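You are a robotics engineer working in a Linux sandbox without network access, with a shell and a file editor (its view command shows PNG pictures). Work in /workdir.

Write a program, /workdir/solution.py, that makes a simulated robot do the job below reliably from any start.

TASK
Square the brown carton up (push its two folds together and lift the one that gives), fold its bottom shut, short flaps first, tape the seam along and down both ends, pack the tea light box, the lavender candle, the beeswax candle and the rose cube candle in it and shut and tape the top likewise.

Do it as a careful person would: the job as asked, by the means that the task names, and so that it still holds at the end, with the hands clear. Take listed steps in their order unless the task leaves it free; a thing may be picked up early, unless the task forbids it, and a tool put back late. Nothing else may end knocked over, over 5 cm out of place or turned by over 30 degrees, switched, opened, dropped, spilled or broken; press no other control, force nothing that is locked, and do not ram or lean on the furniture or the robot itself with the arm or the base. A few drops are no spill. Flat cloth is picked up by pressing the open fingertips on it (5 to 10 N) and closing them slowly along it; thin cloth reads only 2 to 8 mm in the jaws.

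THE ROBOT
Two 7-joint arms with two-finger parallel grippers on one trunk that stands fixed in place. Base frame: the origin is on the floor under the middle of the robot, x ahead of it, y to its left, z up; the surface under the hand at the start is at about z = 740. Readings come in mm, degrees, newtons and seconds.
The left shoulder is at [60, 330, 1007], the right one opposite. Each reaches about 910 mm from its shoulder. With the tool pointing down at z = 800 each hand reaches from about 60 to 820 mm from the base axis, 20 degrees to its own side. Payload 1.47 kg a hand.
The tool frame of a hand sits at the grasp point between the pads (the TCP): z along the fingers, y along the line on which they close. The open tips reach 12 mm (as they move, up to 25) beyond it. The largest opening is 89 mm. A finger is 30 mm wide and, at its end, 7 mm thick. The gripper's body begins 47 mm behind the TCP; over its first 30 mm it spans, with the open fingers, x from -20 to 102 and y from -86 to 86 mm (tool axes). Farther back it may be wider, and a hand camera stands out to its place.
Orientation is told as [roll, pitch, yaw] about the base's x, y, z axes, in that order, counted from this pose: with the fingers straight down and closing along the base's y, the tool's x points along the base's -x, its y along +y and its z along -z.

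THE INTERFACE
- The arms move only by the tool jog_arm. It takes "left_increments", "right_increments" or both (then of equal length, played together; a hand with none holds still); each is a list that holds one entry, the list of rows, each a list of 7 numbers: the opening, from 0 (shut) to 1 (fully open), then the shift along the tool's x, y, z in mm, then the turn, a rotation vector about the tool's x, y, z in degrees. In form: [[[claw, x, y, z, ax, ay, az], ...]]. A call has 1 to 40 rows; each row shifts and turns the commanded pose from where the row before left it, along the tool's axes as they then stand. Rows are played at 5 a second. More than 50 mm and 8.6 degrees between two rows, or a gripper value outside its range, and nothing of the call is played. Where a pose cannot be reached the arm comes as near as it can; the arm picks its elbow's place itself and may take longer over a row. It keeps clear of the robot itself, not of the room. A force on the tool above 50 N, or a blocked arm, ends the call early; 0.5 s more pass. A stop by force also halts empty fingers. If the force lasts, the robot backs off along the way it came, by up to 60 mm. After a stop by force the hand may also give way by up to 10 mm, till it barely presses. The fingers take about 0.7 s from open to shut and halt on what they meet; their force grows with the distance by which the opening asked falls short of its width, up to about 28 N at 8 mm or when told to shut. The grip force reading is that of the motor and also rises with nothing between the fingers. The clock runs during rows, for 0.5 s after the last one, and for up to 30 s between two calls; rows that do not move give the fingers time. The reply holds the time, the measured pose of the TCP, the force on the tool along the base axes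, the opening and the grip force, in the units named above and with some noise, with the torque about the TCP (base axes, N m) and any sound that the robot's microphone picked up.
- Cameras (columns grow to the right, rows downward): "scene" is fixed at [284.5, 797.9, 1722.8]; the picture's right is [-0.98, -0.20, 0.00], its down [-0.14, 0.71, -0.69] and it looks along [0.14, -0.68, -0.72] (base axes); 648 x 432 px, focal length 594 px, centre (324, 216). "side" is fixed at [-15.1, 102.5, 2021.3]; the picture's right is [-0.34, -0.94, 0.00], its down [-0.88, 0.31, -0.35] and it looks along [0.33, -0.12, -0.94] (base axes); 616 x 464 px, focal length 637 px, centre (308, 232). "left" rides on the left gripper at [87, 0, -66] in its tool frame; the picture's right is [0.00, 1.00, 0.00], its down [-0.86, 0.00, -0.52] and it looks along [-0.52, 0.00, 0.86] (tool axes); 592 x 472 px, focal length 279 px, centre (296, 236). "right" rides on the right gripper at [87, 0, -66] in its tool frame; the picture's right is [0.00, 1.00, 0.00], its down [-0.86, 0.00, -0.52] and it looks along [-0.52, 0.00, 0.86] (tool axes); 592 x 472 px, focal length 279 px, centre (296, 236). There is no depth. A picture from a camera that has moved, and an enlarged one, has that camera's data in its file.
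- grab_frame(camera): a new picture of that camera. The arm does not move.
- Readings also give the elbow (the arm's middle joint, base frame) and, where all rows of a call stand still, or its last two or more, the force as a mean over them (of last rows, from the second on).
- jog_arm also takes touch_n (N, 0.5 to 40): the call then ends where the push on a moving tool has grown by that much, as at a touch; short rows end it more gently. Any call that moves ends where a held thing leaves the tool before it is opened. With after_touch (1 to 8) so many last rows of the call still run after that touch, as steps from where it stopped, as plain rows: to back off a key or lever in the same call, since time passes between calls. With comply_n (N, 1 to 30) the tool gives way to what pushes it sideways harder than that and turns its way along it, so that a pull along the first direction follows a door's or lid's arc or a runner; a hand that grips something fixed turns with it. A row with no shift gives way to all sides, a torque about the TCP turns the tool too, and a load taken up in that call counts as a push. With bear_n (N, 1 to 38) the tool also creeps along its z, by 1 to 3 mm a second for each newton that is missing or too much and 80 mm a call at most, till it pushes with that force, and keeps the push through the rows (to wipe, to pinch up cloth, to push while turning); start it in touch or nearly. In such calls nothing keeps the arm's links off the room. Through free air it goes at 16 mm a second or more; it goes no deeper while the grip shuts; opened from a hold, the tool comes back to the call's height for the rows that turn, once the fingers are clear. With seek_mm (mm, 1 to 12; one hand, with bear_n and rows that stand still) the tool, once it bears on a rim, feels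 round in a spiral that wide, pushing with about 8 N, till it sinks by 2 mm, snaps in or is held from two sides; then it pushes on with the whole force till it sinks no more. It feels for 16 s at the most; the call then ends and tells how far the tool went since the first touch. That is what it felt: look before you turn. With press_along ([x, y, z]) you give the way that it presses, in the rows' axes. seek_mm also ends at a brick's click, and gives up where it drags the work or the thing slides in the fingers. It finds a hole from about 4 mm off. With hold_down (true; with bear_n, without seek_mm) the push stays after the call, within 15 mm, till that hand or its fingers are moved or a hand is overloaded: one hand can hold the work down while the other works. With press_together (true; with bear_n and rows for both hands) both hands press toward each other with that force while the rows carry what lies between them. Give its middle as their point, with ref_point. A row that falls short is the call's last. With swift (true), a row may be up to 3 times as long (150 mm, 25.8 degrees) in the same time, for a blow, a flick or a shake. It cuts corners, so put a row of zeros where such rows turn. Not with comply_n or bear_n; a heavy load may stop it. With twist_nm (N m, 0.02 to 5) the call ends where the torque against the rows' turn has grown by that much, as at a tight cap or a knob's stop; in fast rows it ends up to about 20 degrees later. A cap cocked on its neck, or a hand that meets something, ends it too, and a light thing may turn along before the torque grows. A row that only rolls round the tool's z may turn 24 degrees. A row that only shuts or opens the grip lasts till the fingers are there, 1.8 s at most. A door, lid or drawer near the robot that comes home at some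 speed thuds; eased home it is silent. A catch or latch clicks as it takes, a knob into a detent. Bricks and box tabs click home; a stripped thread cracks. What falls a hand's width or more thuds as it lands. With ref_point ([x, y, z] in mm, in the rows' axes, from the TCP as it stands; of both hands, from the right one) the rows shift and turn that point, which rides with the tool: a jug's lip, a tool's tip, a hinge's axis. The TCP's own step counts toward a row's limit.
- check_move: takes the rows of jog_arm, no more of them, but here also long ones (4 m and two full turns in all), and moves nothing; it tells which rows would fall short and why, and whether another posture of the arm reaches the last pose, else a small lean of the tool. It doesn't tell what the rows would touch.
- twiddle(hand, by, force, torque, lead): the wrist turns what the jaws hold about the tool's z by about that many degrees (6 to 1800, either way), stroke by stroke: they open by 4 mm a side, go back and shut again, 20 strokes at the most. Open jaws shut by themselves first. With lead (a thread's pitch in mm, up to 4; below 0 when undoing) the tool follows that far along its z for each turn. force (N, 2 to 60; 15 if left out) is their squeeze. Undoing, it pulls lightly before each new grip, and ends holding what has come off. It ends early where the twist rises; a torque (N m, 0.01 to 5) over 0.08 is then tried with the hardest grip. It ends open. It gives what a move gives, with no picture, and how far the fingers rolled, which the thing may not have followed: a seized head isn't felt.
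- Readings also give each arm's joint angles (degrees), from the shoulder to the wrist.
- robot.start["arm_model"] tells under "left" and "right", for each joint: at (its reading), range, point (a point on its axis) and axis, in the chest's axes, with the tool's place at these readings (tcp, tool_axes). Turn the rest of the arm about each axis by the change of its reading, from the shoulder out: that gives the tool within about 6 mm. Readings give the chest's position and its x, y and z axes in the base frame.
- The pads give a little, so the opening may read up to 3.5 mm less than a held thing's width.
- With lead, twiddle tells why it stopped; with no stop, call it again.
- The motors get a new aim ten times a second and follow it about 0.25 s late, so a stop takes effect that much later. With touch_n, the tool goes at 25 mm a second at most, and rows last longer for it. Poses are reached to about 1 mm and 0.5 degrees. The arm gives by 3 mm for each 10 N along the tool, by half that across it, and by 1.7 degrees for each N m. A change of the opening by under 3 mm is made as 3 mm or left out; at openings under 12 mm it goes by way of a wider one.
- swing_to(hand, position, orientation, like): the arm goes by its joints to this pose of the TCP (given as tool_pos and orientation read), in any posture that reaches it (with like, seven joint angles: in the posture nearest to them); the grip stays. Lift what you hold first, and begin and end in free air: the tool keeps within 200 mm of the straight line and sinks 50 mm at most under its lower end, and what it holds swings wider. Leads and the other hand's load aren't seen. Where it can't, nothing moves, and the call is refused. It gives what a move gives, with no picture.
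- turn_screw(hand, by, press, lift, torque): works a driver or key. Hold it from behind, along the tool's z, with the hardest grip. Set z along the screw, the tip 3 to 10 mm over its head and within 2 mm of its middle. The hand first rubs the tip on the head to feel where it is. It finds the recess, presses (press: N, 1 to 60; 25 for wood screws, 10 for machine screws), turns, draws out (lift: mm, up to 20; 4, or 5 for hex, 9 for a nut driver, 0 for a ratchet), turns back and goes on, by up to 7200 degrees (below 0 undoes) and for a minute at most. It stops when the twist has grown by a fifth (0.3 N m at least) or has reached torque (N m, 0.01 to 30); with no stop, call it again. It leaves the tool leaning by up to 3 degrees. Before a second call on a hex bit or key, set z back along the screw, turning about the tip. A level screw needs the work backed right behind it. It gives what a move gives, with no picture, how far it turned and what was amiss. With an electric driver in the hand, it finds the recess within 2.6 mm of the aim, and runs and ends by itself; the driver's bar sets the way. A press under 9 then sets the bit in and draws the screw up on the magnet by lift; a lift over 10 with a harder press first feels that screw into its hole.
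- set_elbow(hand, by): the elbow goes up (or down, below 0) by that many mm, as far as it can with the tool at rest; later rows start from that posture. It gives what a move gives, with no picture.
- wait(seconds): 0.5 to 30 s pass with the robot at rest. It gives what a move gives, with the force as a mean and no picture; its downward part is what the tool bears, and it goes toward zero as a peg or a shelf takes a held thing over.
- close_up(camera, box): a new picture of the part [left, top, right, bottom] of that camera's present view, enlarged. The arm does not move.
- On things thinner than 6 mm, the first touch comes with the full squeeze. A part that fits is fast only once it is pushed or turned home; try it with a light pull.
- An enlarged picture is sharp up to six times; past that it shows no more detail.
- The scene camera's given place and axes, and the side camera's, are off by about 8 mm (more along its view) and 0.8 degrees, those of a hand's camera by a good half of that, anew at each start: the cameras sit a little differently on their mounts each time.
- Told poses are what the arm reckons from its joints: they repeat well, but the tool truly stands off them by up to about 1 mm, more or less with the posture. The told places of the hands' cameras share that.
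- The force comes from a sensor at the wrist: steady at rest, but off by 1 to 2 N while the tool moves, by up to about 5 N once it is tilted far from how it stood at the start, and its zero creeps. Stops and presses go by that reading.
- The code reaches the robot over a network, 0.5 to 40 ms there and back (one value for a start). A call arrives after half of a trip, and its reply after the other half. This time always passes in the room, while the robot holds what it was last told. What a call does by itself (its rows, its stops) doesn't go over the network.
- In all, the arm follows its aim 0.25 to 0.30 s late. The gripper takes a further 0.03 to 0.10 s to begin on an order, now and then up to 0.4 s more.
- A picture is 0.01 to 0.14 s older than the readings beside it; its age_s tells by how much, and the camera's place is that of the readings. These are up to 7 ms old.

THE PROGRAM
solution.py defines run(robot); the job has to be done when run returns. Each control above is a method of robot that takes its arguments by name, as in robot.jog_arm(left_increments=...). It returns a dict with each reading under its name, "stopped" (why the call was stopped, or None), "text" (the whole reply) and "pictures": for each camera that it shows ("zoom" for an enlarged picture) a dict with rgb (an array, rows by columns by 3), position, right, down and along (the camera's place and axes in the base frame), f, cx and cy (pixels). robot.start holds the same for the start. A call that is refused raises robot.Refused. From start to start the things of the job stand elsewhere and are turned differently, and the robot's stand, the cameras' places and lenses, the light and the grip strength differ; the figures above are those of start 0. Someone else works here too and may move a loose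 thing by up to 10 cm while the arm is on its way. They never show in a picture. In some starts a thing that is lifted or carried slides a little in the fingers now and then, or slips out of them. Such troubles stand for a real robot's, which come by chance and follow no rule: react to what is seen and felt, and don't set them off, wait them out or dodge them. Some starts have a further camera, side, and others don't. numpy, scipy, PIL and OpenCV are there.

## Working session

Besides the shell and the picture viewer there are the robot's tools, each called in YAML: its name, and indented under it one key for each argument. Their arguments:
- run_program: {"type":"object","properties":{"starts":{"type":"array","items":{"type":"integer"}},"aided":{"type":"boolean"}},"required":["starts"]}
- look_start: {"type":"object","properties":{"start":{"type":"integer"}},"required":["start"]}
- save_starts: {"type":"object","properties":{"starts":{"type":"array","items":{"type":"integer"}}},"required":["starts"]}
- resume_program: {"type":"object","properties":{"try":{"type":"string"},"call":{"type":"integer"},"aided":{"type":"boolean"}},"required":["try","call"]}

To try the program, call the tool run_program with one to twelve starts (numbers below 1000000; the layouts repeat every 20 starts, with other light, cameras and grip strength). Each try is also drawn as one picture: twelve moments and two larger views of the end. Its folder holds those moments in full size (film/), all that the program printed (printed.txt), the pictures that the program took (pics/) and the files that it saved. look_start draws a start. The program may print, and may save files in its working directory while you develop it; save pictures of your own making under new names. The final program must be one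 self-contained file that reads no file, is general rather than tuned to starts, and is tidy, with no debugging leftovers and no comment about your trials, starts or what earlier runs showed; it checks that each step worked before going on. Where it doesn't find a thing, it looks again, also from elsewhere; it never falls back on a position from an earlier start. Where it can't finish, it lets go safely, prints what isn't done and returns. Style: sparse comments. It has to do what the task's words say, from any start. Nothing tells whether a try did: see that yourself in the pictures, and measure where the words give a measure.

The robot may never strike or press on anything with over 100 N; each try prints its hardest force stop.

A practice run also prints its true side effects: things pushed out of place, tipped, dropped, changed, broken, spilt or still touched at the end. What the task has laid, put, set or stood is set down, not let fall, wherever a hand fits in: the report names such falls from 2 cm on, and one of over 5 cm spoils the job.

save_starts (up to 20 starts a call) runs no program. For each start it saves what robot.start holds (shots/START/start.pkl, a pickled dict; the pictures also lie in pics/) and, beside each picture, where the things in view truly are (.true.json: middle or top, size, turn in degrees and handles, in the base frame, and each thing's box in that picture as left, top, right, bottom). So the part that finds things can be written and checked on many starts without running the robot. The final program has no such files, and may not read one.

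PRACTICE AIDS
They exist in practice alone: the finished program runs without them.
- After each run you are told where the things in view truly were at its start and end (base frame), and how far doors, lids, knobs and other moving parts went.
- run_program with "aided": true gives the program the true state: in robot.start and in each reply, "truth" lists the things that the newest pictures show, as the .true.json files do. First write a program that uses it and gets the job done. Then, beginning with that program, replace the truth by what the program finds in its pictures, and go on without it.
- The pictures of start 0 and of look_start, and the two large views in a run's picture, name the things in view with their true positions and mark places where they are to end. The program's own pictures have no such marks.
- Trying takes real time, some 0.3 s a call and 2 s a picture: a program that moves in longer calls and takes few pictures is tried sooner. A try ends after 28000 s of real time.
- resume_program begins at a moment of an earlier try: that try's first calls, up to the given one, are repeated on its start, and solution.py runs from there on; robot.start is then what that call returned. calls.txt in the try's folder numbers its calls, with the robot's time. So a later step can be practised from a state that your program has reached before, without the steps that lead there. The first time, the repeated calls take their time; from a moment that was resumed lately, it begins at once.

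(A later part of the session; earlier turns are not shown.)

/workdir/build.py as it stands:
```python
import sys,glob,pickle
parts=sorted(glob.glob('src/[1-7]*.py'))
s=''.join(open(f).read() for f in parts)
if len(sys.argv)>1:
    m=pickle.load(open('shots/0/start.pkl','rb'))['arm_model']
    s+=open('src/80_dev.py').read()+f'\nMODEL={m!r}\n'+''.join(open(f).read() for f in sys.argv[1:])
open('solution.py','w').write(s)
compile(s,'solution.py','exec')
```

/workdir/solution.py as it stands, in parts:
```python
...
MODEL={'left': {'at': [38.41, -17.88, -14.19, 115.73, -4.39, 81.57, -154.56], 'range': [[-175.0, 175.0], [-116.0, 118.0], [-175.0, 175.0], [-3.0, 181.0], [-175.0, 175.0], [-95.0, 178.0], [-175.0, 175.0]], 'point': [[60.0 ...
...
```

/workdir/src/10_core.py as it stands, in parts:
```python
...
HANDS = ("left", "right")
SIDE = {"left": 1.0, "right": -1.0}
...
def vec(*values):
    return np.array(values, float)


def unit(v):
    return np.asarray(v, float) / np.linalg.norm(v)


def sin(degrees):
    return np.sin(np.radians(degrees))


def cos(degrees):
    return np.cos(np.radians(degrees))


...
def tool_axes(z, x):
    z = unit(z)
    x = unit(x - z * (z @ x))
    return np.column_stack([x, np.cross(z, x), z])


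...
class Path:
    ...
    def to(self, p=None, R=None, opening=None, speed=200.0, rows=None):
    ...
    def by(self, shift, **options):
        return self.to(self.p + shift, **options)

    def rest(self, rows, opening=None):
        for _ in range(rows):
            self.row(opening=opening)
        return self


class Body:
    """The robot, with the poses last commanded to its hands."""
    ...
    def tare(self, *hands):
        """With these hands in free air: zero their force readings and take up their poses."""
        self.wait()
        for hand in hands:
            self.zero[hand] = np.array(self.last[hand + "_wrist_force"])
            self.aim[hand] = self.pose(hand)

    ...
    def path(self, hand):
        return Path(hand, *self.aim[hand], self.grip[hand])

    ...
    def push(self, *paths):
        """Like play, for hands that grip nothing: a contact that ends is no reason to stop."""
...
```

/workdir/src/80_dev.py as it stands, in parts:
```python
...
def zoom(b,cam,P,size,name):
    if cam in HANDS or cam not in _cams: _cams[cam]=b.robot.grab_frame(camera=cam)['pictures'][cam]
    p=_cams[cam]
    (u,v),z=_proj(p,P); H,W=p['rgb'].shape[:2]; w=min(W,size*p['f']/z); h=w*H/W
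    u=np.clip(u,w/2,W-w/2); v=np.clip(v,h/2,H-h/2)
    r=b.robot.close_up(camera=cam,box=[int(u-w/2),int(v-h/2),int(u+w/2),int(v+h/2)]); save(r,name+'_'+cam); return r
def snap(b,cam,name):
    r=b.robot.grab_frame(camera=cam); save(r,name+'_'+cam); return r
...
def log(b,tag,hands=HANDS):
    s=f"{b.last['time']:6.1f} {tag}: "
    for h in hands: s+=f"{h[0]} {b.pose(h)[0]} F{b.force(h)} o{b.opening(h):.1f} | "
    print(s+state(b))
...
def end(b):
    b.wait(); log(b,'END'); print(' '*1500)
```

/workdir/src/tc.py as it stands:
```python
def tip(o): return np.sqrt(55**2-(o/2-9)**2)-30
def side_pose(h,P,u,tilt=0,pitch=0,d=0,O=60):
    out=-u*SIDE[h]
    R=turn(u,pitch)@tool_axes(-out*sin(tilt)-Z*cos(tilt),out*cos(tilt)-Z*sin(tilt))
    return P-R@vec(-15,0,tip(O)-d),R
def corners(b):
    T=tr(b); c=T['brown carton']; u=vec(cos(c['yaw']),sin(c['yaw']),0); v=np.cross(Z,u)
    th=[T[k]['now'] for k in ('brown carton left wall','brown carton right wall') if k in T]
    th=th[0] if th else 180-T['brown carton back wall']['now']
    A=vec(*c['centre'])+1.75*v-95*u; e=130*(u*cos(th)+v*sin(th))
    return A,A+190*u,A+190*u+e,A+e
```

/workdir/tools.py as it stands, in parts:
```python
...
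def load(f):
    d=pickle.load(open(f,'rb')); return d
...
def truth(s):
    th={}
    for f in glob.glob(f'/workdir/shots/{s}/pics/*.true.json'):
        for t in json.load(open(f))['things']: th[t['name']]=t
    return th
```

```bash
cd /workdir && cat src/80_dev.py src/tc.py src/t1.py src/t3.py tools.py p.sh mont.py; ls runs
```

```text
# ---------------------------------------------------------------- DEV
import pickle
from PIL import Image
np.set_printoptions(precision=1, suppress=True, linewidth=220)
_n=[0]
def save(rep,name):
    _n[0]+=1
    for c,p in rep['pictures'].items():
        Image.fromarray(p['rgb']).save(f'd{_n[0]:02d}_{name}.png')
    pickle.dump(rep,open(f'd{_n[0]:02d}_{name}.pkl','wb'))
def _proj(p,P):
    d=np.asarray(P,float)-p['position']; z=d@p['along']
    return np.array([p['cx']+p['f']*(d@p['right'])/z,p['cy']+p['f']*(d@p['down'])/z]),z
_cams={}
def zoom(b,cam,P,size,name):
    if cam in HANDS or cam not in _cams: _cams[cam]=b.robot.grab_frame(camera=cam)['pictures'][cam]
    p=_cams[cam]
    (u,v),z=_proj(p,P); H,W=p['rgb'].shape[:2]; w=min(W,size*p['f']/z); h=w*H/W
    u=np.clip(u,w/2,W-w/2); v=np.clip(v,h/2,H-h/2)
    r=b.robot.close_up(camera=cam,box=[int(u-w/2),int(v-h/2),int(u+w/2),int(v+h/2)]); save(r,name+'_'+cam); return r
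def snap(b,cam,name):
    r=b.robot.grab_frame(camera=cam); save(r,name+'_'+cam); return r
def tr(b,rep=None):
    return {t['name']:t for t in (rep or b.last).get('truth',[])}
def state(b,rep=None):
    t=tr(b,rep); s=''
    if 'brown carton' in t:
        c=t['brown carton']; s+=f"C{[int(v) for v in c['centre']]} y{c['yaw']:.0f} t{c['tilt']} "
    for n,v in sorted(t.items()):
        if n.startswith('brown carton ') and 'now' in v:
            w=n.split()[2:]
            if w[1]=='wall' or abs(v['now'])>0.6: s+=w[0][0].upper()+w[1][0]+f"={v['now']:.0f} "
    return s
def log(b,tag,hands=HANDS):
    s=f"{b.last['time']:6.1f} {tag}: "
    for h in hands: s+=f"{h[0]} {b.pose(h)[0]} F{b.force(h)} o{b.opening(h):.1f} | "
    print(s+state(b))
import base64
_rec=[]
_play=Body.play
def _logged(self,*paths,**k):
    s=_play(self,*paths,**k)
    if s: print('   STOP',s[:110])
    elif not k:
        for p in paths:
            h=p.hand
            if len(p.rows)>2 and np.allclose(p.rows[-1][0],p.rows[-3][0]): _rec.append((h,self.aim[h],self.pose(h),self.force(h),self.last[h+'_wrist_torque'],self.joints(h)))
        pickle.dump(_rec,open('rec.pkl','wb'))
    return s
Body.play=_logged
def end(b):
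    b.wait(); log(b,'END'); print(' '*1500)
def tip(o): return np.sqrt(55**2-(o/2-9)**2)-30
def side_pose(h,P,u,tilt=0,pitch=0,d=0,O=60):
    out=-u*SIDE[h]
    R=turn(u,pitch)@tool_axes(-out*sin(tilt)-Z*cos(tilt),out*cos(tilt)-Z*sin(tilt))
    return P-R@vec(-15,0,tip(O)-d),R
def corners(b):
    T=tr(b); c=T['brown carton']; u=vec(cos(c['yaw']),sin(c['yaw']),0); v=np.cross(Z,u)
    th=[T[k]['now'] for k in ('brown carton left wall','brown carton right wall') if k in T]
    th=th[0] if th else 180-T['brown carton back wall']['now']
    A=vec(*c['centre'])+1.75*v-95*u; e=130*(u*cos(th)+v*sin(th))
    return A,A+190*u,A+190*u+e,A+e
def tip(o): return np.sqrt(55**2-(o/2-9)**2)-30
def side_pose(h,P,u,tilt=0,pitch=0,d=0,O=60):
    out=-u*SIDE[h]
    R=turn(u,pitch)@tool_axes(-out*sin(tilt)-Z*cos(tilt),out*cos(tilt)-Z*sin(tilt))
    return P-R@vec(-15,0,tip(O)-d),R
def run(robot):
    b=Body(robot,MODEL); T=tr(b)
    c=T['brown carton']; u=vec(cos(c['yaw']),sin(c['yaw']),0); C=vec(*c['centre'][:2],740)
    O=60
    pose=lambda h,P,tilt,d=0: side_pose(h,P,u,tilt,0,d)
    L=C-95*u; Rf=C+225*u
    for h,P in (('left',L),('right',Rf)):
        p,R=pose(h,P+Z*260,0)
        q=b.chain[h].solve(p,R,vec(20,0,0,100,0,70,120))
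        b.swing(h,p,R,q)
    b.play(*[b.path(h).to(*pose(h,P+Z*25,0),opening=O).rest(3) for h,P in (('left',L-8*u),('right',Rf+8*u))])
    b.tare(*HANDS); log(b,'above')
    H=C+95*u+Z*3.5
    def at(th,dl,d):
        tl=np.clip((th-55)*0.7,0,28)
        sh=u*np.clip((th-40)*1.5,0,50)
        return pose('left',L+sh+u*(dl-3.5*sin(th))+Z*(1.5+30*sin(tl)),tl),pose('right',H+sh+130*(u*cos(th)+Z*sin(th))+u*((3.5*sin(th) if d>0 else 0)-dl),6,d)
    def sweep(a0,a1,n=8):
        pl,pr=b.path('left'),b.path('right')
        for a in np.linspace(a0,a1,n+1)[1:]:
            l,r=at(*a); pl.row(*l); pr.row(*r)
        s=b.push(pl.rest(2),pr); log(b,f'th {a1[0]} D={np.linalg.norm(edge("right")-edge("left")):.1f}')
    def edge(h):
        p,R=b.pose(h); return p+R@vec(-15,0,tip(O))
    a0=(2,-2,-0.7)
    l,r=at(*a0); b.play(b.path('left').to(*l,speed=30).rest(2),b.path('right').to(*r,speed=30))
    for th,F,d in [(2,22,-0.7),(8,22,-0.7),(14,16,-0.7),(22,10,-0.5),(32,7,-0.3),(40,5,0)]:
        a1=(th,0.72*F,d); sweep(a0,a1); a0=a1
    a1=(40,0,0); sweep(a0,a1,3)
    a0=(33,-1,10); l,r=at(*a0)
    b.push(b.path('left').to(*l),b.path('right').by(u*6-Z*3).to(*r).rest(3)); log(b,'regrip')
    for th,F,d in [(45,3.5,12),(60,2,15),(75,1,18),(93,0.5,20)]:
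        a1=(th,0.72*F,d); sweep(a0,a1); a0=a1
    M=C+50*u+Z*68.5
    O=76
    def hold(h,M,pitch,gap): return side_pose(h,M-u*SIDE[h]*(98.5+gap),u,22,pitch,0,O)
    b.push(b.path('left').by(-u*12).to(*hold('left',M,45,12),opening=O).to(*hold('left',M,45,1),speed=20).rest(2)); log(b,'left set')
    b.push(b.path('right').to(*hold('right',M,45,1),opening=O,speed=30).rest(2)); log(b,'right set')
    b.push(*[b.path(h).to(*hold(h,M,45,-5),speed=10).rest(2) for h in HANDS]); log(b,'pressed')
    snap(b,'side','pressed')
    b.push(*[b.path(h).to(*hold(h,M+Z*80,45,-5),speed=60).rest(2) for h in HANDS]); log(b,'lifted')
    P=[b.path(h) for h in HANDS]
    for a in np.linspace(45,-45,19)[1:]:
        for p in P: p.row(*hold(p.hand,M+Z*80,a,-5))
    b.push(P[0].rest(2),P[1]); log(b,'turned'); print(b.joints('left'),b.joints('right'))
    M2=M+Z*(117-68.5)
    b.push(*[b.path(h).to(*hold(h,M2,-45,-5),speed=30).rest(2) for h in HANDS]); log(b,'down')
    b.push(*[b.path(h).to(*hold(h,M2-Z*2,-45,-5),speed=30).rest(2) for h in HANDS]); log(b,'down')
    snap(b,'side','down')
    b.push(*[b.path(h).to(*hold(h,M2-Z*2,-45,30),speed=20).rest(2) for h in HANDS]); log(b,'free')
    b.push(*[b.path(h).to(*hold(h,M2+Z*120,0,90)).rest(2) for h in HANDS]); log(b,'away')
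    zoom(b,'side',M2,450,'stand')
    b.wait(10); log(b,'10s'); print(b.last['truth'])
    end(b)
def run(robot):
    b=Body(robot,MODEL); b.tare(*HANDS)
    for th in [120,150]:
        A,B,C,D=corners(b); M=(A+C)/2; d=unit(C-A); r=np.linalg.norm(C-A)/2
        P=lambda h,r,dz=0: side_pose(h,M-d*SIDE[h]*r+Z*dz,d,25,O=30)
        b.push(*[b.path(h).to(*P(h,r+25,100),opening=30).to(*P(h,r+15)).rest(2) for h in HANDS]); b.tare(*HANDS)
        r1=np.sqrt(190**2+130**2+2*190*130*cos(th))/2
        for rr in np.linspace(r-15,r1,4)[1:]:
            b.push(*[b.path(h).to(*P(h,rr),speed=30).rest(2) for h in HANDS]); log(b,'in')
        b.wait(5); log(b,'held')
        b.push(*[b.path(h).to(*P(h,r+15),speed=30).rest(2) for h in HANDS]); log(b,'out')
        b.wait(5); log(b,'5s')
    b.push(*[b.path(h).to(*P(h,r+25,150)).rest(2) for h in HANDS])
    end(b)
import pickle,numpy as np,json,glob
np.set_printoptions(precision=1,suppress=True,linewidth=200)
def load(f):
    d=pickle.load(open(f,'rb')); return d
def pic(f):
    d=load(f); return list(d['pictures'].values())[0]
def ray(p,u,v):
    return p['along']+p['right']*(u-p['cx'])/p['f']+p['down']*(v-p['cy'])/p['f']
def onz(p,u,v,z):
    r=ray(p,u,v); return p['position']+r*(z-p['position'][2])/r[2]
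def proj(p,X):
    d=np.asarray(X,float)-p['position']; z=d@p['along']
    return np.stack([p['cx']+p['f']*(d@p['right'])/z,p['cy']+p['f']*(d@p['down'])/z],-1)
def truth(s):
    th={}
    for f in glob.glob(f'/workdir/shots/{s}/pics/*.true.json'):
        for t in json.load(open(f))['things']: th[t['name']]=t
    return th
R=$(ls -d /workdir/runs/*|tail -1); echo $R; cat $R/printed.txt | sed 's/  */ /g;s/\[ /[/g' | cut -c1-${1:-200}
import sys
from PIL import Image, ImageDraw
def mont(files,out,cols=3,scale=1.0):
    ims=[Image.open(f).convert('RGB') for f in files]
    w=max(i.size[0] for i in ims);h=max(i.size[1] for i in ims)
    rows=(len(ims)+cols-1)//cols
    M=Image.new('RGB',(w*min(cols,len(ims)),h*rows))
    for i,(im,f) in enumerate(zip(ims,files)):
        M.paste(im,((i%cols)*w,(i//cols)*h))
    if scale!=1: M=M.resize((int(M.size[0]*scale),int(M.size[1]*scale)),Image.LANCZOS)
    d=ImageDraw.Draw(M)
    for i,f in enumerate(files):
        x,y=(i%cols)*w*scale,(i//cols)*h*scale
        t=f.split('/')[-1][:-4]
        d.rectangle([x,y,x+6*len(t)+4,y+12],fill=(0,0,0)); d.text((x+2,y),t,fill=(255,255,0))
    M.save(out)
if __name__=='__main__':
    mont(sys.argv[3:],'v/m.png',int(sys.argv[1]),float(sys.argv[2]))
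002_start0
003_start0
004_start7
005_start7
006_start7
007_start7
008_start3
009_start4
010_start4
011_start4
012_start4
```

View /workdir/runs/012_start4/film.png

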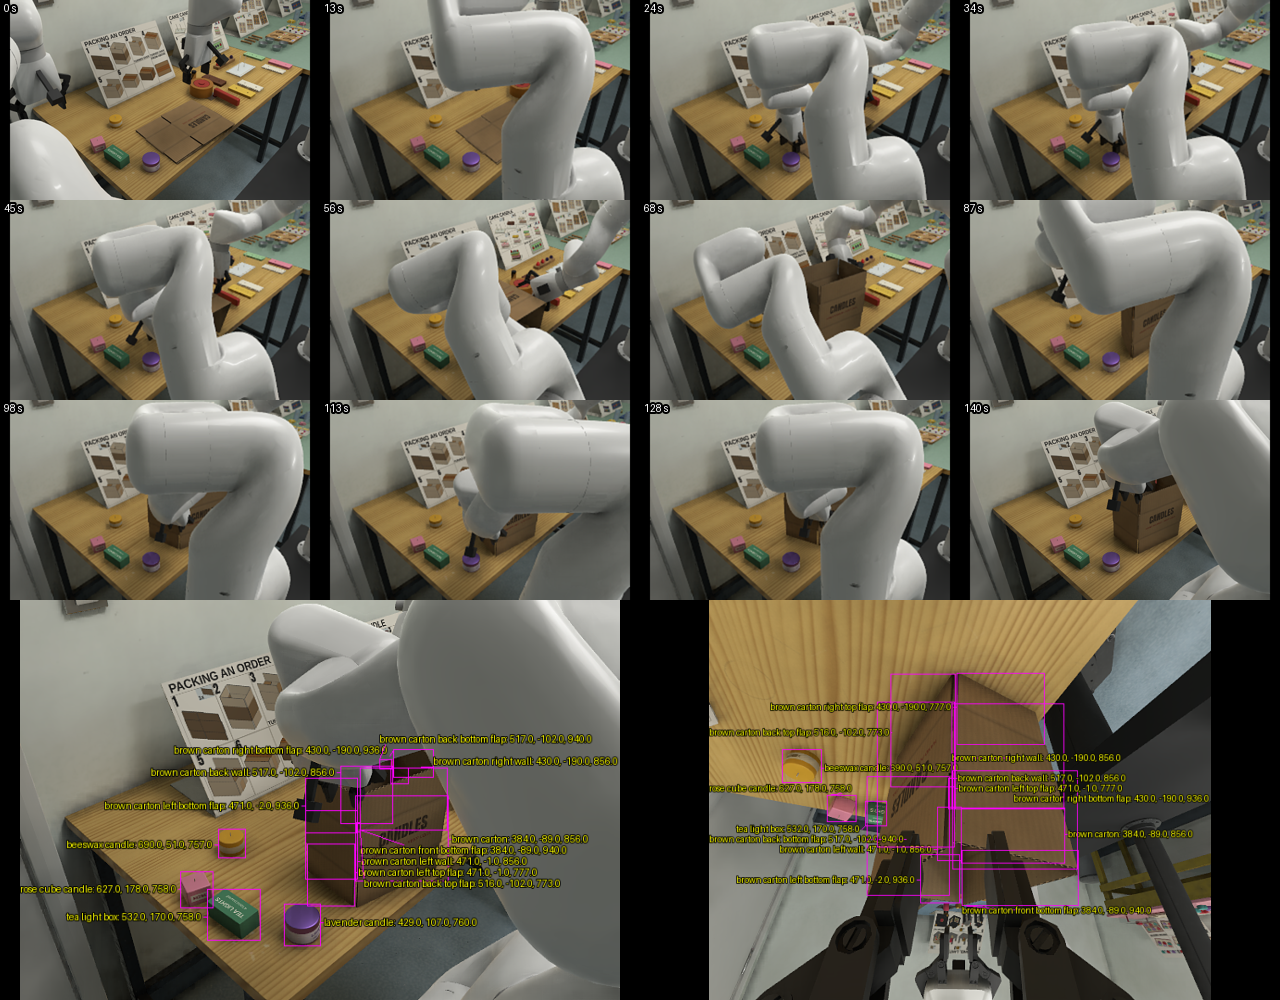

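```bash
cd /workdir && cat runs/012_start4/printed.txt | cut -c1-250; tail -5 runs/012_start4/calls.txt | cut -c1-200; grep -o "\[{'name.*" runs/011_start4/printed.txt | python3 -c "
import sys
for t in eval(sys.stdin.read()): print(t)"; ls runs/012_start4/film
```

```text
  95.4 in: l [405.2  31.1 872.1] F[-0.2  2.3  0. ] o29.6 | r [ 494.5 -219.4  872.4] F[ 0.9 -1.9  1.6] o30.0 | C[385, -77, 856] y-102 t90 Bw=93 Ft=1 Lb=1 Lw=87 
  97.0 in: l [409.5  19.2 871.9] F[-0.4  2.7  0.2] o29.6 | r [ 490.3 -208.4  872.5] F[ 0.9 -3.   0.7] o30.0 | C[383, -92, 856] y-106 t90 Bw=76 Ft=1 Lb=1 Lw=104 
  98.5 in: l [414.1   7.8 871.8] F[-0.4  3.1  0.5] o29.6 | r [ 485.9 -197.2  872.2] F[ 0.9 -2.8  0.4] o30.0 | C[384, -106, 856] y-109 t90 Bw=61 Ft=1 Lb=1 Lw=119 
 104.0 held: l [414.1   7.7 871.8] F[-0.1  2.9  0.3] o29.6 | r [ 485.8 -197.1  872.2] F[ 0.8 -2.7  0.5] o30.0 | C[384, -106, 856] y-109 t90 Bw=60 Ft=1 Lb=1 Lw=120 
 107.4 out: l [391.   69.  871.5] F[0.1 0.  0.1] o29.6 | r [ 508.7 -257.8  872. ] F[ 0.2  0.3 -0.2] o29.6 | C[386, -75, 856] y-100 t90 Bw=98 Ft=1 Lb=1 Lw=82 
 112.9 5s: l [391.1  69.  871.5] F[ 0.  -0.2  0. ] o29.6 | r [ 508.7 -257.8  872. ] F[ 0.3  0.3 -0.2] o29.6 | C[386, -75, 856] y-100 t90 Bw=98 Ft=1 Lb=1 Lw=82 
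 118.8 in: l [407.8   8.4 871.6] F[-0.7  1.5 -0.2] o29.6 | r [ 491.7 -200.2  871.4] F[ 0.5 -1.8  0.1] o30.0 | C[384, -104, 856] y-107 t90 Bw=65 Ft=1 Lb=1 Lw=115 
 120.5 in: l [415.7  -6.2 871.4] F[-1.6  7.7  1. ] o30.0 | r [ 485.1 -184.7  871.5] F[ 1.2 -7.3 -0.6] o30.0 | C[390, -122, 856] y-110 t90 Bw=45 Ft=1 Lb=1 Lw=135 
 122.3 in: l [427.4  -8.1 871.5] F[-2.9 33.8  7.4] o32.0 | r [ 482.1 -184.   872. ] F[  1.3 -34.6   0.1] o32.0 | C[392, -115, 857] y-117 t90 Bt=3 Bw=45 Ft=-2 Lb=1 Lw=135 
 127.8 held: l [427.4  -8.1 871.5] F[-2.9 33.8  7.1] o32.0 | r [ 482.1 -184.   872. ] F[  1.4 -34.7   0.1] o32.0 | C[392, -115, 856] y-117 t90 Bt=3 Bw=45 Ft=-2 Lb=1 Lw=135 
 131.7 out: l [390.5  53.1 871.6] F[ 0.3 -0.1 -0.4] o29.6 | r [ 509.6 -243.7  870.5] F[ 0.  -0.1  0.1] o29.6 | C[384, -89, 856] y-103 t90 Bt=1 Bw=83 Lb=1 Lw=97 
 137.2 5s: l [390.5  53.  871.6] F[-0.1 -0.2 -0.1] o29.6 | r [ 509.6 -243.7  870.5] F[ 0.1 -0.1  0.1] o29.6 | C[384, -89, 856] y-103 t90 Bt=1 Bw=83 Lb=1 Lw=97 
 140.0 END: l [ 386.5   62.2 1021.2] F[ 0.2  0.  -0.4] o29.6 | r [ 513.  -253.2 1020.5] F[-0.1 -0.2  0.1] o29.6 | C[384, -89, 856] y-103 t90 Bt=1 Bw=83 Lb=1 Lw=97 
                                                                                                                                                                                                                                                          
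53 127.8 s wait
54 131.7 s jog_arm
55 137.2 s wait
56 139.0 s jog_arm
57 140.0 s wait
{'name': 'brown carton', 'centre': [392.0, -61.0, 856.0], 'size': [190.0, 101.0, 4.0], 'yaw': -96.0, 'tilt': 90, 'foot_top_z': [806.0, 907.0]}
{'name': 'tea light box', 'centre': [532.0, 170.0, 758.0], 'size': [82.0, 42.0, 36.0], 'yaw': 4.0, 'tilt': 0, 'foot_top_z': [740.0, 776.0]}
{'name': 'brown carton inside', 'top': [459.0, -68.0, 901.0], 'size': [178.0, 118.0], 'yaw': -96.0}
{'name': 'lavender candle', 'centre': [429.0, 107.0, 760.0], 'size': [58.0, 58.0, 40.0], 'yaw': -58.0, 'tilt': 0, 'foot_top_z': [740.0, 780.0]}
{'name': 'beeswax candle', 'centre': [690.0, 51.0, 757.0], 'size': [50.0, 50.0, 35.0], 'yaw': 45.0, 'tilt': 0, 'foot_top_z': [740.0, 775.0]}
{'name': 'rose cube candle', 'centre': [627.0, 178.0, 758.0], 'size': [44.0, 44.0, 36.0], 'yaw': -107.0, 'tilt': 0, 'foot_top_z': [740.0, 776.0]}
{'name': 'brown carton left bottom flap', 'centre': [461.0, 2.0, 936.0], 'handles': [[479.0, -8.0, 961.0]], 'moves': 'turns', 'axis': [0.86, -0.51, 0.0], 'pivot': [461.0, 2.0, 903.0], 'now': 0.0, 'shut_open': [90.0, 0.0]}
{'name': 'brown carton right bottom flap', 'centre': [440.0, -190.0, 936.0], 'handles': [[422.0, -180.0, 961.0]], 'moves': 'turns', 'axis': [-0.86, 0.51, 0.0], 'pivot': [440.0, -190.0, 903.0], 'now': -0.0, 'shut_open': [90.0, 0.0]}
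{'name': 'brown carton left wall', 'centre': [461.0, 2.0, 856.0], 'moves': 'turns', 'axis': [0.0, 0.0, 1.0], 'pivot': [516.0, -32.0, 856.0], 'now': 65.4, 'shut_open': [90.0, 0.0]}
{'name': 'brown carton right wall', 'centre': [440.0, -190.0, 856.0], 'moves': 'turns', 'axis': [0.0, 0.0, 1.0], 'pivot': [384.0, -156.0, 856.0], 'now': 65.4, 'shut_open': [90.0, 0.0]}
{'name': 'brown carton front bottom flap', 'centre': [392.0, -61.0, 940.0], 'handles': [[395.0, -30.0, 965.0]], 'moves': 'turns', 'axis': [0.1, 0.99, 0.0], 'pivot': [392.0, -61.0, 907.0], 'now': 0.0, 'shut_open': [90.0, 0.0]}
{'name': 'brown carton back bottom flap', 'centre': [508.0, -127.0, 940.0], 'handles': [[505.0, -158.0, 965.0]], 'moves': 'turns', 'axis': [-0.1, -0.99, 0.0], 'pivot': [508.0, -127.0, 907.0], 'now': 0.1, 'shut_open': [90.0, 0.0]}
{'name': 'brown carton left top flap', 'centre': [461.0, 2.0, 777.0], 'handles': [[461.0, 2.0, 752.0]], 'moves': 'turns', 'axis': [-0.86, 0.51, 0.0], 'pivot': [461.0, 2.0, 810.0], 'now': 0.0, 'shut_open': [90.0, 0.0]}
{'name': 'brown carton back wall', 'centre': [508.0, -127.0, 856.0], 'moves': 'turns', 'axis': [0.0, 0.0, 1.0], 'pivot': [497.0, -221.0, 856.0], 'now': 114.6, 'shut_open': [90.0, 0.0]}
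{'name': 'brown carton right top flap', 'centre': [440.0, -190.0, 777.0], 'handles': [[440.0, -190.0, 752.0]], 'moves': 'turns', 'axis': [0.86, -0.51, 0.0], 'pivot': [440.0, -190.0, 810.0], 'now': -0.0, 'shut_open': [90.0, 0.0]}
{'name': 'red tape gun', 'centre': [557.0, -381.0, 769.0], 'size': [307.0, 125.0, 58.0], 'yaw': -5.0, 'tilt': 0, 'foot_top_z': [740.0, 798.0], 'handles': [[463.0, -390.0, 769.0]]}
00_0s.png
01_13s.png
02_24s.png
03_34s.png
04_45s.png
05_56s.png
06_68s.png
07_87s.png
08_98s.png
09_113s.png
10_128s.png
11_140s.png
```

```bash
cd /workdir && cat >> src/tc.py <<'EOF'
def frame(b):
    A,B,C,D=corners(b); M=(A+C)/2; u=unit(B-A); return vec(M[0],M[1],0),u,np.cross(Z,u)
EOF
cat > src/t4.py <<'EOF'
def run(robot):
    b=Body(robot,MODEL); b.tare(*HANDS)
    M,u,v=frame(b); O=30
    def P(h,th,r=50,dz=0,out=0):
        o=-u*SIDE[h]
        pt=M+o*95+Z*902.5+r*(Z*cos(th)-o*sin(th))+3.5*(o*cos(th)+Z*sin(th))+Z*dz+o*out
        return side_pose(h,pt,u,25,O=O)
    b.push(*[b.path(h).to(*P(h,0,dz=70,out=20),opening=O).to(*P(h,0,out=15)).rest(2) for h in HANDS]); b.tare(*HANDS); log(b,'ready')
    a0=0
    for a1 in [20,45,90,20,110,20,125,20]:
        ps=[b.path(h) for h in HANDS]
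        for p in ps:
            for a in np.linspace(a0,a1,9): p.to(*P(p.hand,a))
        b.push(ps[0].rest(3),ps[1]); log(b,f'a {a1}'); a0=a1
    b.push(*[b.path(h).to(*P(h,0,dz=90,out=50)).rest(2) for h in HANDS])
    snap(b,'left','s'); zoom(b,'side',M+Z*900,450,'s')
    end(b)
EOF
python3 build.py src/tc.py src/t4.py
```

```text
(no output)
```

resume_program:
  try: "012_start4"
  call: 57
  aided: true

```text
start 4: the program ran to its end; ended at 171 s after 16 calls; force stops 0; side effects: none; picture: runs/013_start4/film.png
truly, at the start (base frame, mm): brown carton middle [482.0, -59.0, 742.0], turned -95.0 degrees; tea light box middle [532.0, 170.0, 758.0], turned 4.0 degrees; brown carton inside top [437.0, -55.0, 808.0], turned -95.0 degrees; lavender candle middle [429.0, 107.0, 760.0], turned -58.0 degrees; beeswax candle middle [690.0, 51.0, 757.0], turned 45.0 degrees; rose cube candle middle [627.0, 178.0, 758.0], turned -107.0 degrees; brown carton back wall middle [471.0, -188.0, 750.0], turned to 178.0 degrees (shut 90.0, open 0.0); brown carton back bottom flap middle [387.0, -181.0, 750.0], turned to 0.0 degrees (shut 90.0, open 0.0); brown carton front bottom flap middle [398.0, -52.0, 742.0], turned to 0.0 degrees (shut 90.0, open 0.0); brown carton left wall middle [484.0, -29.0, 748.0], turned to 2.0 degrees (shut 90.0, open 0.0); brown carton left bottom flap middle [404.0, -22.0, 748.0], turned to 0.0 degrees (shut 90.0, open 0.0); brown carton back top flap middle [555.0, -195.0, 750.0], turned to 0.0 degrees (shut 90.0, open 0.0); brown carton front top flap middle [565.0, -66.0, 742.0], turned to 0.0 degrees (shut 90.0, open 0.0); brown carton left top flap middle [564.0, -35.0, 748.0], turned to 0.0 degrees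 (shut 90.0, open 0.0); red tape gun middle [557.0, -381.0, 769.0], turned -5.0 degrees
truly, at the end (base frame, mm): brown carton middle [385.0, -82.0, 856.0], turned -103.0 degrees; tea light box middle [532.0, 170.0, 758.0], turned 4.0 degrees; brown carton inside top [450.0, -97.0, 901.0], turned -103.0 degrees; lavender candle middle [429.0, 107.0, 760.0], turned -58.0 degrees; beeswax candle middle [690.0, 51.0, 757.0], turned 45.0 degrees; rose cube candle middle [627.0, 178.0, 758.0], turned -107.0 degrees; brown carton right bottom flap middle [435.0, -159.0, 907.0], turned to 83.1 degrees (shut 90.0, open 0.0); brown carton left bottom flap middle [464.0, -34.0, 907.0], turned to 82.9 degrees (shut 90.0, open 0.0); brown carton right wall middle [428.0, -191.0, 856.0], turned to 89.9 degrees (shut 90.0, open 0.0); brown carton left wall middle [472.0, -2.0, 856.0], turned to 89.9 degrees (shut 90.0, open 0.0); brown carton front bottom flap middle [384.0, -81.0, 940.0], turned to -1.5 degrees (shut 90.0, open 0.0); brown carton back bottom flap middle [516.0, -112.0, 940.0], turned to -1.5 degrees (shut 90.0, open 0.0); brown carton back wall middle [515.0, -112.0, 856.0], turned to 90.1 degrees (shut 90.0, open 0.0); brown carton right top flap middle [428.0, -191.0, 777.0], turned to -0.0 degrees (shut 90.0, open 0.0); brown carton left top flap middle [472.0, -2.0, 777.0], turned to 0.0 degrees (shut 90.0, open 0.0); brown carton front top flap middle [385.0, -82.0, 773.0], turned to 0.7 degrees (shut 90.0, open 0.0)
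truly, parts that move: brown carton back wall turns from 90 (shut) to 0 (open) degrees: 178 at the start, 45 to 178 on the way, 90.1 at the end; brown carton back bottom flap turns from 90 (shut) to 0 (open) degrees: 0 at the start, -1.7 to 0.3 on the way, -1.5 at the end; brown carton front bottom flap turns from 90 (shut) to 0 (open) degrees: 0 at the start, -2.1 to 0.3 on the way, -1.5 at the end; brown carton left wall turns from 90 (shut) to 0 (open) degrees: 2 at the start, 2 to 135.1 on the way, 89.9 at the end; brown carton left bottom flap turns from 90 (shut) to 0 (open) degrees: 0 at the start, 0 to 154.7 on the way, 82.9 at the end; brown carton back top flap turns from 90 (shut) to 0 (open) degrees: 0 at the start, 0 to 2.7 on the way, 0.6 at the end; brown carton front top flap turns from 90 (shut) to 0 (open) degrees: 0 at the start, 0 to 1.6 on the way, 0.7 at the end; brown carton left top flap turns from 90 (shut) to 0 (open) degrees: 0 at the start, 0 to 0 on the way, 0 at the end
85, -81, 856] y-103 t90 Bb=-1 Bw=91 Fb=-2 Ft=2 Lb=55 Lw=89 Rb=55 Rw=89 
 159.2 a 110: l [466.8 -28.7 906.7] F[-0.4 -1.1  4.3] o29.6 | r [ 435.5 -165.   907.6] F[1.7 1.2 5. ] o29.6 | C[386, -81, 856] y-103 t90 Bb=-2 Bw=91 Fb=-2 Ft=1 Lb=138 Lw=89 Rb=139 Rw=89 
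 162.1 a 20: l [474.6   6.8 966.1] F[ 0.1  0.  -0.1] o29.6 | r [ 426.3 -198.9  966.5] F[ 0.1  0.2 -0.2] o29.6 | C[385, -81, 856] y-103 t90 Bb=-2 Bw=90 Fb=-2 Lb=74 Lw=90 Rb=74 Rw=90 
 165.1 a 125: l [467.4 -23.8 893.4] F[-0.1 -2.   2.8] o29.6 | r [ 433.9 -168.5  894.9] F[0.9 3.  4.6] o29.6 | C[386, -81, 856] y-103 t90 Bb=-2 Bw=90 Fb=-2 Ft=1 Lb=155 Lw=90 Rb=155 Rw=90 
 168.0 a 20: l [474.8   6.4 966.3] F[-0.1  0.  -0.1] o29.6 | r [ 426.5 -199.3  966.5] F[-0.1  0.  -0.4] o29.6 | C[385, -82, 856] y-103 t90 Bb=-2 Bw=90 Fb=-2 Lb=83 Lw=90 Rb=83 Rw=90 
 170.9 END: l [ 489.5   71.4 1058. ] F[ 0.2  0.1 -0.2] o29.6 | r [ 411.2 -264.8 1057.5] F[ 0.  -0.2 -0.3] o29.6 | C[385, -82, 856] y-103 t90 Bb=-2 Bw=90 Fb=-2 Ft=1 Lb=83 Lw=90 Rb=83 Rw=90
```

```bash
cd /workdir && sh p.sh; R=$(ls -d runs/*|tail -1); python3 mont.py 2 1 $R/d0*.png
```

```text
/workdir/runs/013_start4
 144.3 ready: l [480.7 37.9 969.1] F[0. 0. 0.] o29.6 | r [419.5 -229.7 968.8] F[0. 0. 0.] o29.6 | C[384, -89, 856] y-103 t90 Bw=83 Lb=1 Lw=97 Rb=1 Rw=97 
 147.3 a 20: l [475.6 8.1 966.2] F[1.1 4.9 -0.2] o29.6 | r [426.2 -200.3 967. ] F[-0.9 -4.9 -0.6] o29.6 | C[386, -81, 857] y-103 t90 Bt=1 Bw=91 Lb=19 Lw=89 Rb=18 Rw=89 
 150.3 a 45: l [471.6 -10.8 957.3] F[1.2 4.2 1.5] o29.6 | r [431.3 -181.4 957.8] F[-0.9 -3.4 0.9] o29.6 | C[386, -81, 856] y-103 t90 Bt=1 Bw=91 Lb=44 Lw=89 Rb=43 Rw=89 
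 153.2 a 90: l [467.1 -30.3 925.7] F[0.1 1.3 5.5] o29.6 | r [436.4 -163.2 926.4] F[-0.5 -1.3 6.3] o29.6 | C[387, -81, 856] y-102 t90 Bb=-1 Bt=1 Bw=91 Fb=-2 Lb=107 Lw=89 Rb=107 Rw=89 
 156.2 a 20: l [474.4 6.5 966.3] F[0.1 -0.2 -0.1] o29.6 | r [426.2 -199.5 966.9] F[0. -0.1 -0.3] o29.6 | C[385, -81, 856] y-103 t90 Bb=-1 Bw=91 Fb=-2 Ft=2 Lb=55 Lw=89 Rb=55 Rw=89 
 159.2 a 110: l [466.8 -28.7 906.7] F[-0.4 -1.1 4.3] o29.6 | r [435.5 -165. 907.6] F[1.7 1.2 5. ] o29.6 | C[386, -81, 856] y-103 t90 Bb=-2 Bw=91 Fb=-2 Ft=1 Lb=138 Lw=89 Rb=139 Rw=89 
 162.1 a 20: l [474.6 6.8 966.1] F[0.1 0. -0.1] o29.6 | r [426.3 -198.9 966.5] F[0.1 0.2 -0.2] o29.6 | C[385, -81, 856] y-103 t90 Bb=-2 Bw=90 Fb=-2 Lb=74 Lw=90 Rb=74 Rw=90 
 165.1 a 125: l [467.4 -23.8 893.4] F[-0.1 -2. 2.8] o29.6 | r [433.9 -168.5 894.9] F[0.9 3. 4.6] o29.6 | C[386, -81, 856] y-103 t90 Bb=-2 Bw=90 Fb=-2 Ft=1 Lb=155 Lw=90 Rb=155 Rw=90 
 168.0 a 20: l [474.8 6.4 966.3] F[-0.1 0. -0.1] o29.6 | r [426.5 -199.3 966.5] F[-0.1 0. -0.4] o29.6 | C[385, -82, 856] y-103 t90 Bb=-2 Bw=90 Fb=-2 Lb=83 Lw=90 Rb=83 Rw=90 
 170.9 END: l [489.5 71.4 1058. ] F[0.2 0.1 -0.2] o29.6 | r [411.2 -264.8 1057.5] F[0. -0.2 -0.3] o29.6 | C[385, -82, 856] y-103 t90 Bb=-2 Bw=90 Fb=-2 Ft=1 Lb=83 Lw=90 Rb=83 Rw=90 
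 
```

View /workdir/v/m.png

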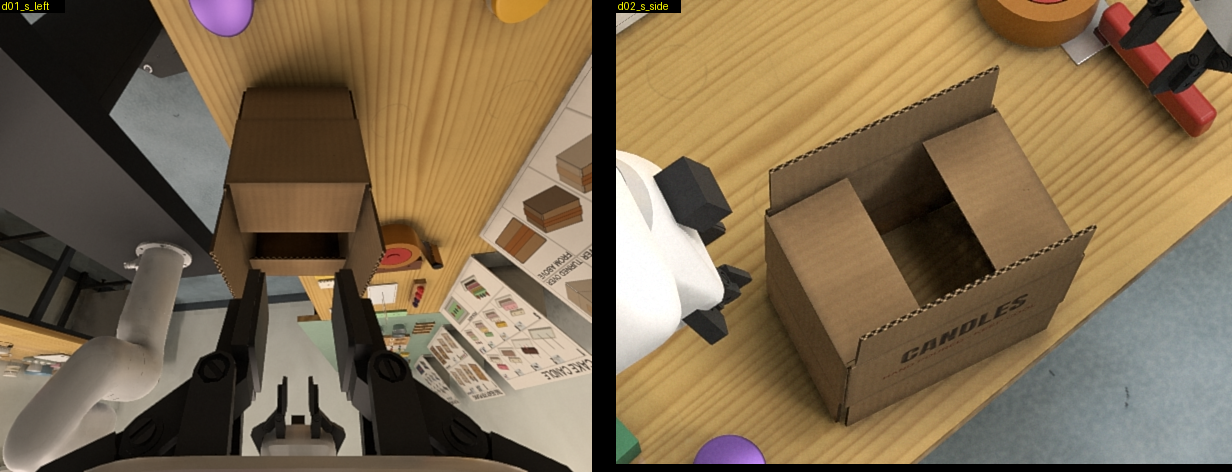

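```bash
cd /workdir
tail -3 runs/013_start4/calls.txt; python3 -c "
import pickle,numpy as np
np.set_printoptions(precision=2,suppress=True,linewidth=200)
d=pickle.load(open('shots/0/start.pkl','rb'))
for h in ('left','right'):
    m=d['arm_model'][h]
    print(h,m['range']); print(m['at']); print(np.array(m['point']).round(0).tolist()); print(np.array(m['axis']).round(2).tolist())
r=pickle.load(open('runs/013_start4/rec.pkl','rb'))
for x in r[-4:]: print(x[0],x[2][0],x[5])
"; python3 -c "
from tools import *
for s in range(20):
    t=truth(s); g=t.get('red tape gun'); c=t['brown carton']
    print(s,[int(v) for v in c['centre'][:2]],int(c['yaw']),'gun',g and ([int(v) for v in g.get('handles',[[0,0]])[0][:2]],int(g['yaw'])),[(n[:3],*[int(v) for v in t[n]['centre'][:2]]) for n in ('tea light box','lavender candle','beeswax candle','rose cube candle') if n in t])
"
```

```text
71 169.7 s grab_frame
72 169.7 s close_up
73 170.9 s wait
left [[-175.0, 175.0], [-116.0, 118.0], [-175.0, 175.0], [-3.0, 181.0], [-175.0, 175.0], [-95.0, 178.0], [-175.0, 175.0]]
[38.41, -17.88, -14.19, 115.73, -4.39, 81.57, -154.56]
[[60.0, 330.0, 0.0], [60.0, 330.0, 0.0], [-10.0, 386.0, 279.0], [35.0, 366.0, 294.0], [354.0, 220.0, 321.0], [354.0, 220.0, 321.0], [423.0, 188.0, 224.0]]
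[[0.0, 0.0, -1.0], [0.62, 0.78, 0.0], [0.24, -0.19, -0.95], [0.42, 0.9, -0.08], [-0.89, 0.43, 0.14], [0.43, 0.9, 0.0], [-0.0, 0.0, 1.0]]
right [[-175.0, 175.0], [-116.0, 118.0], [-175.0, 175.0], [-3.0, 181.0], [-175.0, 175.0], [-95.0, 178.0], [-175.0, 175.0]]
[82.65, -24.17, -51.33, 124.86, -19.65, 71.91, -139.81]
[[60.0, -330.0, 0.0], [60.0, -330.0, 0.0], [45.0, -449.0, 267.0], [89.0, -424.0, 281.0], [372.0, -219.0, 243.0], [372.0, -219.0, 243.0], [430.0, -170.0, 146.0]]
[[0.0, 0.0, 1.0], [-0.99, 0.13, 0.0], [-0.05, -0.41, 0.91], [-0.53, 0.79, 0.32], [0.73, 0.61, -0.31], [-0.65, 0.76, 0.0], [-0.0, -0.0, -1.0]]
left [474.8   6.4 966.3] [  3.8   6.5  26.5 114.2  25.8  55.3  92.9]
right [ 426.5 -199.3  966.5] [ -2.2 -22.4   9.8 142.9  33.8  55.2  91.4]
left [ 489.5   71.5 1058.2] [ -1.3   0.3  21.7 105.4  25.9  72.9  89.8]
right [ 411.2 -264.8 1057.5] [ -7.1 -29.1   1.7 133.1  26.8  74.4  90.5]
0 [312, -43] -71 gun ([339, -369], 9) [('tea', 384, 156), ('lav', 266, 120), ('bee', 494, 144), ('ros', 551, 45)]
1 [350, -181] -72 gun ([333, -483], 2) [('tea', 424, 60), ('lav', 321, 57), ('bee', 540, 35), ('ros', 517, -103)]
2 [465, -122] -75 gun ([438, -423], 0) [('tea', 551, 100), ('lav', 387, 97), ('bee', 655, -40), ('ros', 705, 53)]
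3 [444, -131] -125 gun None [('tea', 454, 71), ('lav', 244, 84), ('bee', 578, 112), ('ros', 561, 22)]
4 [482, -59] -95 gun ([463, -390], -5) [('tea', 532, 170), ('lav', 429, 107), ('bee', 690, 51), ('ros', 627, 178)]
5 [517, -190] -94 gun None [('tea', 487, -12), ('lav', 374, 1), ('bee', 594, -8), ('ros', 702, -23)]
6 [330, -114] -85 gun None [('tea', 443, 47), ('lav', 270, 39), ('bee', 555, 98), ('ros', 506, -78)]
7 [519, -118] -94 gun None [('tea', 626, 74), ('lav', 454, 106), ('bee', 763, 72), ('ros', 744, -42)]
8 [420, -135] -90 gun ([360, -492], 0) [('tea', 599, -99), ('lav', 303, 41), ('bee', 561, 98), ('ros', 458, 12)]
9 [490, -67] -82 gun ([384, -444], -6) [('tea', 446, 109), ('lav', 632, -34), ('bee', 361, 113), ('ros', 675, 54)]
10 [540, -111] -95 gun ([387, -455], 0) [('tea', 368, 90), ('lav', 272, 102), ('bee', 553, 54), ('ros', 663, 43)]
11 [498, -168] -88 gun None [('tea', 550, 0), ('lav', 381, 56), ('bee', 626, 99), ('ros', 492, 81)]
12 [423, -54] -72 gun None [('tea', 394, 127), ('lav', 264, 124), ('bee', 597, 126), ('ros', 610, -4)]
13 [383, 10] -74 gun None [('tea', 468, 184), ('lav', 334, 212), ('bee', 642, 255), ('ros', 586, 145)]
14 [373, -116] -88 gun None [('tea', 550, -125), ('lav', 325, 79), ('bee', 483, 58), ('ros', 550, -20)]
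15 [433, -178] -85 gun ([338, -507], 6) [('tea', 425, 33), ('lav', 314, 24), ('bee', 532, 42), ('ros', 598, -143)]
16 [592, -140] -52 gun None [('tea', 499, 59), ('lav', 340, 12), ('bee', 715, -6), ('ros', 669, 80)]
17 [385, 28] -102 gun None [('tea', 573, -32), ('lav', 260, 151), ('bee', 258, 250), ('ros', 572, 156)]
18 [313, -204] -75 gun ([340, -512], 9) [('tea', 323, -23), ('lav', 212, -22), ('bee', 447, 11), ('ros', 542, -35)]
19 [365, -32] -95 gun ([349, -395], -4) [('tea', 575, 173), ('lav', 340, 121), ('bee', 451, 120), ('ros', 538, -102)]
```

```bash
cd /workdir && cat > src/t5.py <<'EOF'
def run(robot):
    b=Body(robot,MODEL); b.tare(*HANDS)
    M,u,v=frame(b); print(M,u,v)
    def P(h,th,r=45,dz=0,out=0):
        o=-v*SIDE[h]; tilt=np.interp(th,[0,90],[15,28])
        pt=M+o*65+Z*906.7+r*(Z*cos(th)-o*sin(th))+3.5*(o*cos(th)+Z*sin(th))+Z*dz+o*out
        R=tool_axes(-o*sin(tilt)-Z*cos(tilt),-u*SIDE[h])
        n=o*cos(th)+Z*sin(th); y=R[:,1]*np.sign(R[:,1]@o)
        return pt+y*7*np.clip(4*(y@n),-1,1)-R[:,2]*tip(0),R
    b.push(*[b.path(h).to(*P(h,0,dz=70,out=40),opening=0).to(*P(h,0,out=15)).rest(2) for h in HANDS]); b.tare(*HANDS); log(b,'ready')
    a0=0
    for a1 in [20,45,70,85,20]:
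        ps=[b.path(h) for h in HANDS]
        for p in ps:
            for a in np.linspace(a0,a1,9): p.to(*P(p.hand,a))
        b.push(ps[0].rest(3),ps[1]); log(b,f'a {a1}'); a0=a1
    b.push(*[b.path(h).to(*P(h,0,dz=90,out=50)).by(-u*SIDE[h]*150).rest(2) for h in HANDS])
    b.push(b.path('right').to(vec(400,-400,1000),tool_axes(-Z,u)).to(R=tool_axes(-Z,X)))
    M,u,v=frame(b)
    def H(th,r=50,dz=0):
        o=2*(65-r*sin(th)+3.5*cos(th))
        return (*side_pose('left',M-u*55+Z*(906.7+r*cos(th)+3.5*sin(th)+dz),u,0,O=o),o)
    b.push(b.path('left').to(*H(30,dz=60)).to(*H(30)).rest(2)); b.tare('left'); a0=30
    for a1 in [50,70,85,90,95]:
        p=b.path('left')
        for a in np.linspace(a0,a1,6): p.to(*H(a))
        b.push(p.rest(3)); log(b,f'h {a1}',['left']); a0=a1
    snap(b,'left','s'); zoom(b,'side',M+Z*900,450,'s'); snap(b,'right','s')
    end(b)
EOF
python3 build.py src/tc.py src/t5.py
```

```text
(no output)
```

resume_program:
  try: "013_start4"
  call: 73
  aided: true

```text
start 4: the program ran to its end; ended at 214 s after 22 calls; force stops 0; side effects: order carton back bottom is still touched; order carton front bottom is still touched; picture: runs/014_start4/film.png
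truly, at the start (base frame, mm): brown carton middle [482.0, -59.0, 742.0], turned -95.0 degrees; tea light box middle [532.0, 170.0, 758.0], turned 4.0 degrees; brown carton inside top [437.0, -55.0, 808.0], turned -95.0 degrees; lavender candle middle [429.0, 107.0, 760.0], turned -58.0 degrees; beeswax candle middle [690.0, 51.0, 757.0], turned 45.0 degrees; rose cube candle middle [627.0, 178.0, 758.0], turned -107.0 degrees; brown carton back wall middle [471.0, -188.0, 750.0], turned to 178.0 degrees (shut 90.0, open 0.0); brown carton back bottom flap middle [387.0, -181.0, 750.0], turned to 0.0 degrees (shut 90.0, open 0.0); brown carton front bottom flap middle [398.0, -52.0, 742.0], turned to 0.0 degrees (shut 90.0, open 0.0); brown carton left wall middle [484.0, -29.0, 748.0], turned to 2.0 degrees (shut 90.0, open 0.0); brown carton left bottom flap middle [404.0, -22.0, 748.0], turned to 0.0 degrees (shut 90.0, open 0.0); brown carton back top flap middle [555.0, -195.0, 750.0], turned to 0.0 degrees (shut 90.0, open 0.0); brown carton front top flap middle [565.0, -66.0, 742.0], turned to 0.0 degrees (shut 90.0, open 0.0); brown carton left top flap middle [564.0, -35.0, 748.0], turned to 0.0 degrees (shut 90.0, open 0.0); red tape gun middle [557.0, -381.0, 769.0], turned -5.0 degrees
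truly, at the end (base frame, mm): brown carton middle [386.0, -83.0, 856.0], turned -103.0 degrees; tea light box middle [532.0, 170.0, 758.0], turned 4.0 degrees; brown carton inside top [451.0, -98.0, 901.0], turned -103.0 degrees; lavender candle middle [429.0, 107.0, 760.0], turned -58.0 degrees; beeswax candle middle [690.0, 51.0, 757.0], turned 45.0 degrees; rose cube candle middle [627.0, 178.0, 758.0], turned -107.0 degrees; brown carton left bottom flap middle [465.0, -36.0, 903.0], turned to 89.6 degrees (shut 90.0, open 0.0); brown carton back bottom flap middle [483.0, -106.0, 908.0], turned to 88.2 degrees (shut 90.0, open 0.0); brown carton front bottom flap middle [418.0, -91.0, 908.0], turned to 88.8 degrees (shut 90.0, open 0.0); brown carton left wall middle [473.0, -4.0, 856.0], turned to 89.9 degrees (shut 90.0, open 0.0); brown carton back wall middle [516.0, -114.0, 856.0], turned to 90.1 degrees (shut 90.0, open 0.0); brown carton right bottom flap middle [436.0, -160.0, 903.0], turned to 89.6 degrees (shut 90.0, open 0.0); brown carton left top flap middle [473.0, -4.0, 777.0], turned to 0.0 degrees (shut 90.0, open 0.0); brown carton right wall middle [429.0, -193.0, 856.0], turned to 89.9 degrees (shut 90.0, open 0.0); brown carton back top flap middle [515.0, -113.0, 773.0], turned to 1.1 degrees (shut 90.0, open 0.0); brown carton front top flap middle [386.0, -83.0, 773.0], turned to 0.4 degrees (shut 90.0, open 0.0)
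truly, parts that move: brown carton back wall turns from 90 (shut) to 0 (open) degrees: 178 at the start, 83 to 178 on the way, 90.1 at the end; brown carton back bottom flap turns from 90 (shut) to 0 (open) degrees: 0 at the start, -1.7 to 88.2 on the way, 88.2 at the end; brown carton front bottom flap turns from 90 (shut) to 0 (open) degrees: 0 at the start, -2.1 to 88.8 on the way, 88.8 at the end; brown carton left wall turns from 90 (shut) to 0 (open) degrees: 2 at the start, 2 to 97 on the way, 89.9 at the end; brown carton left bottom flap turns from 90 (shut) to 0 (open) degrees: 0 at the start, 0 to 154.7 on the way, 89.6 at the end; brown carton back top flap turns from 90 (shut) to 0 (open) degrees: 0 at the start, 0 to 1.4 on the way, 1.1 at the end; brown carton front top flap turns from 90 (shut) to 0 (open) degrees: 0 at the start, 0 to 1.6 on the way, 0.4 at the end; brown carton left top flap turns from 90 (shut) to 0 (open) degrees: 0 at the start, 0 to 0 on the way, 0 at the end
r [ 515.  -112.1  971.3] F[ 0.   0.1 -0.4] o0.0 | C[385, -83, 856] y-103 t90 Bb=40 Bt=1 Bw=90 Fb=40 Ft=1 Lb=86 Lw=90 Rb=86 Rw=90 
 203.1 h 50: l [466.5 -30.7 964.4] F[-0.3  0.7  3.2] o58.4 | C[385, -83, 856] y-103 t90 Bb=47 Bt=1 Bw=90 Fb=48 Ft=1 Lb=86 Lw=90 Rb=86 Rw=90 
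 205.4 h 70: l [467.  -30.7 954.6] F[-0.2  0.3  7.6] o36.8 | C[385, -83, 856] y-103 t90 Bb=65 Bt=1 Bw=90 Fb=66 Ft=1 Lb=88 Lw=90 Rb=88 Rw=90 
 207.8 h 85: l [467.1 -30.7 944. ] F[0.2 0.9 9.1] o30.8 | C[386, -83, 856] y-103 t90 Bb=78 Bt=1 Bw=90 Fb=78 Lb=89 Lw=90 Rb=89 Rw=90 
 210.2 h 90: l [467.4 -30.7 939.1] F[-0.1  0.6  8.4] o31.2 | C[386, -83, 856] y-103 t90 Bb=83 Bt=1 Bw=90 Fb=83 Lb=89 Lw=90 Rb=89 Rw=90 
 212.5 h 95: l [467.7 -30.9 935. ] F[-0.1  1.9  8.6] o27.6 | C[386, -83, 856] y-103 t90 Bb=88 Bt=1 Bw=90 Fb=89 Lb=90 Lw=90 Rb=90 Rw=90 
 214.0 END: l [467.6 -30.9 934.8] F[0.1 2.2 8.2] o27.6 | r [ 399.6 -400.  1001.3] F[ 0.1 -0.1  0. ] o0.0 | C[386, -83, 856] y-103 t90 Bb=88 Bt=1 Bw=90 Fb=89 Lb=90 Lw=90 Rb=90 Rw=90
```

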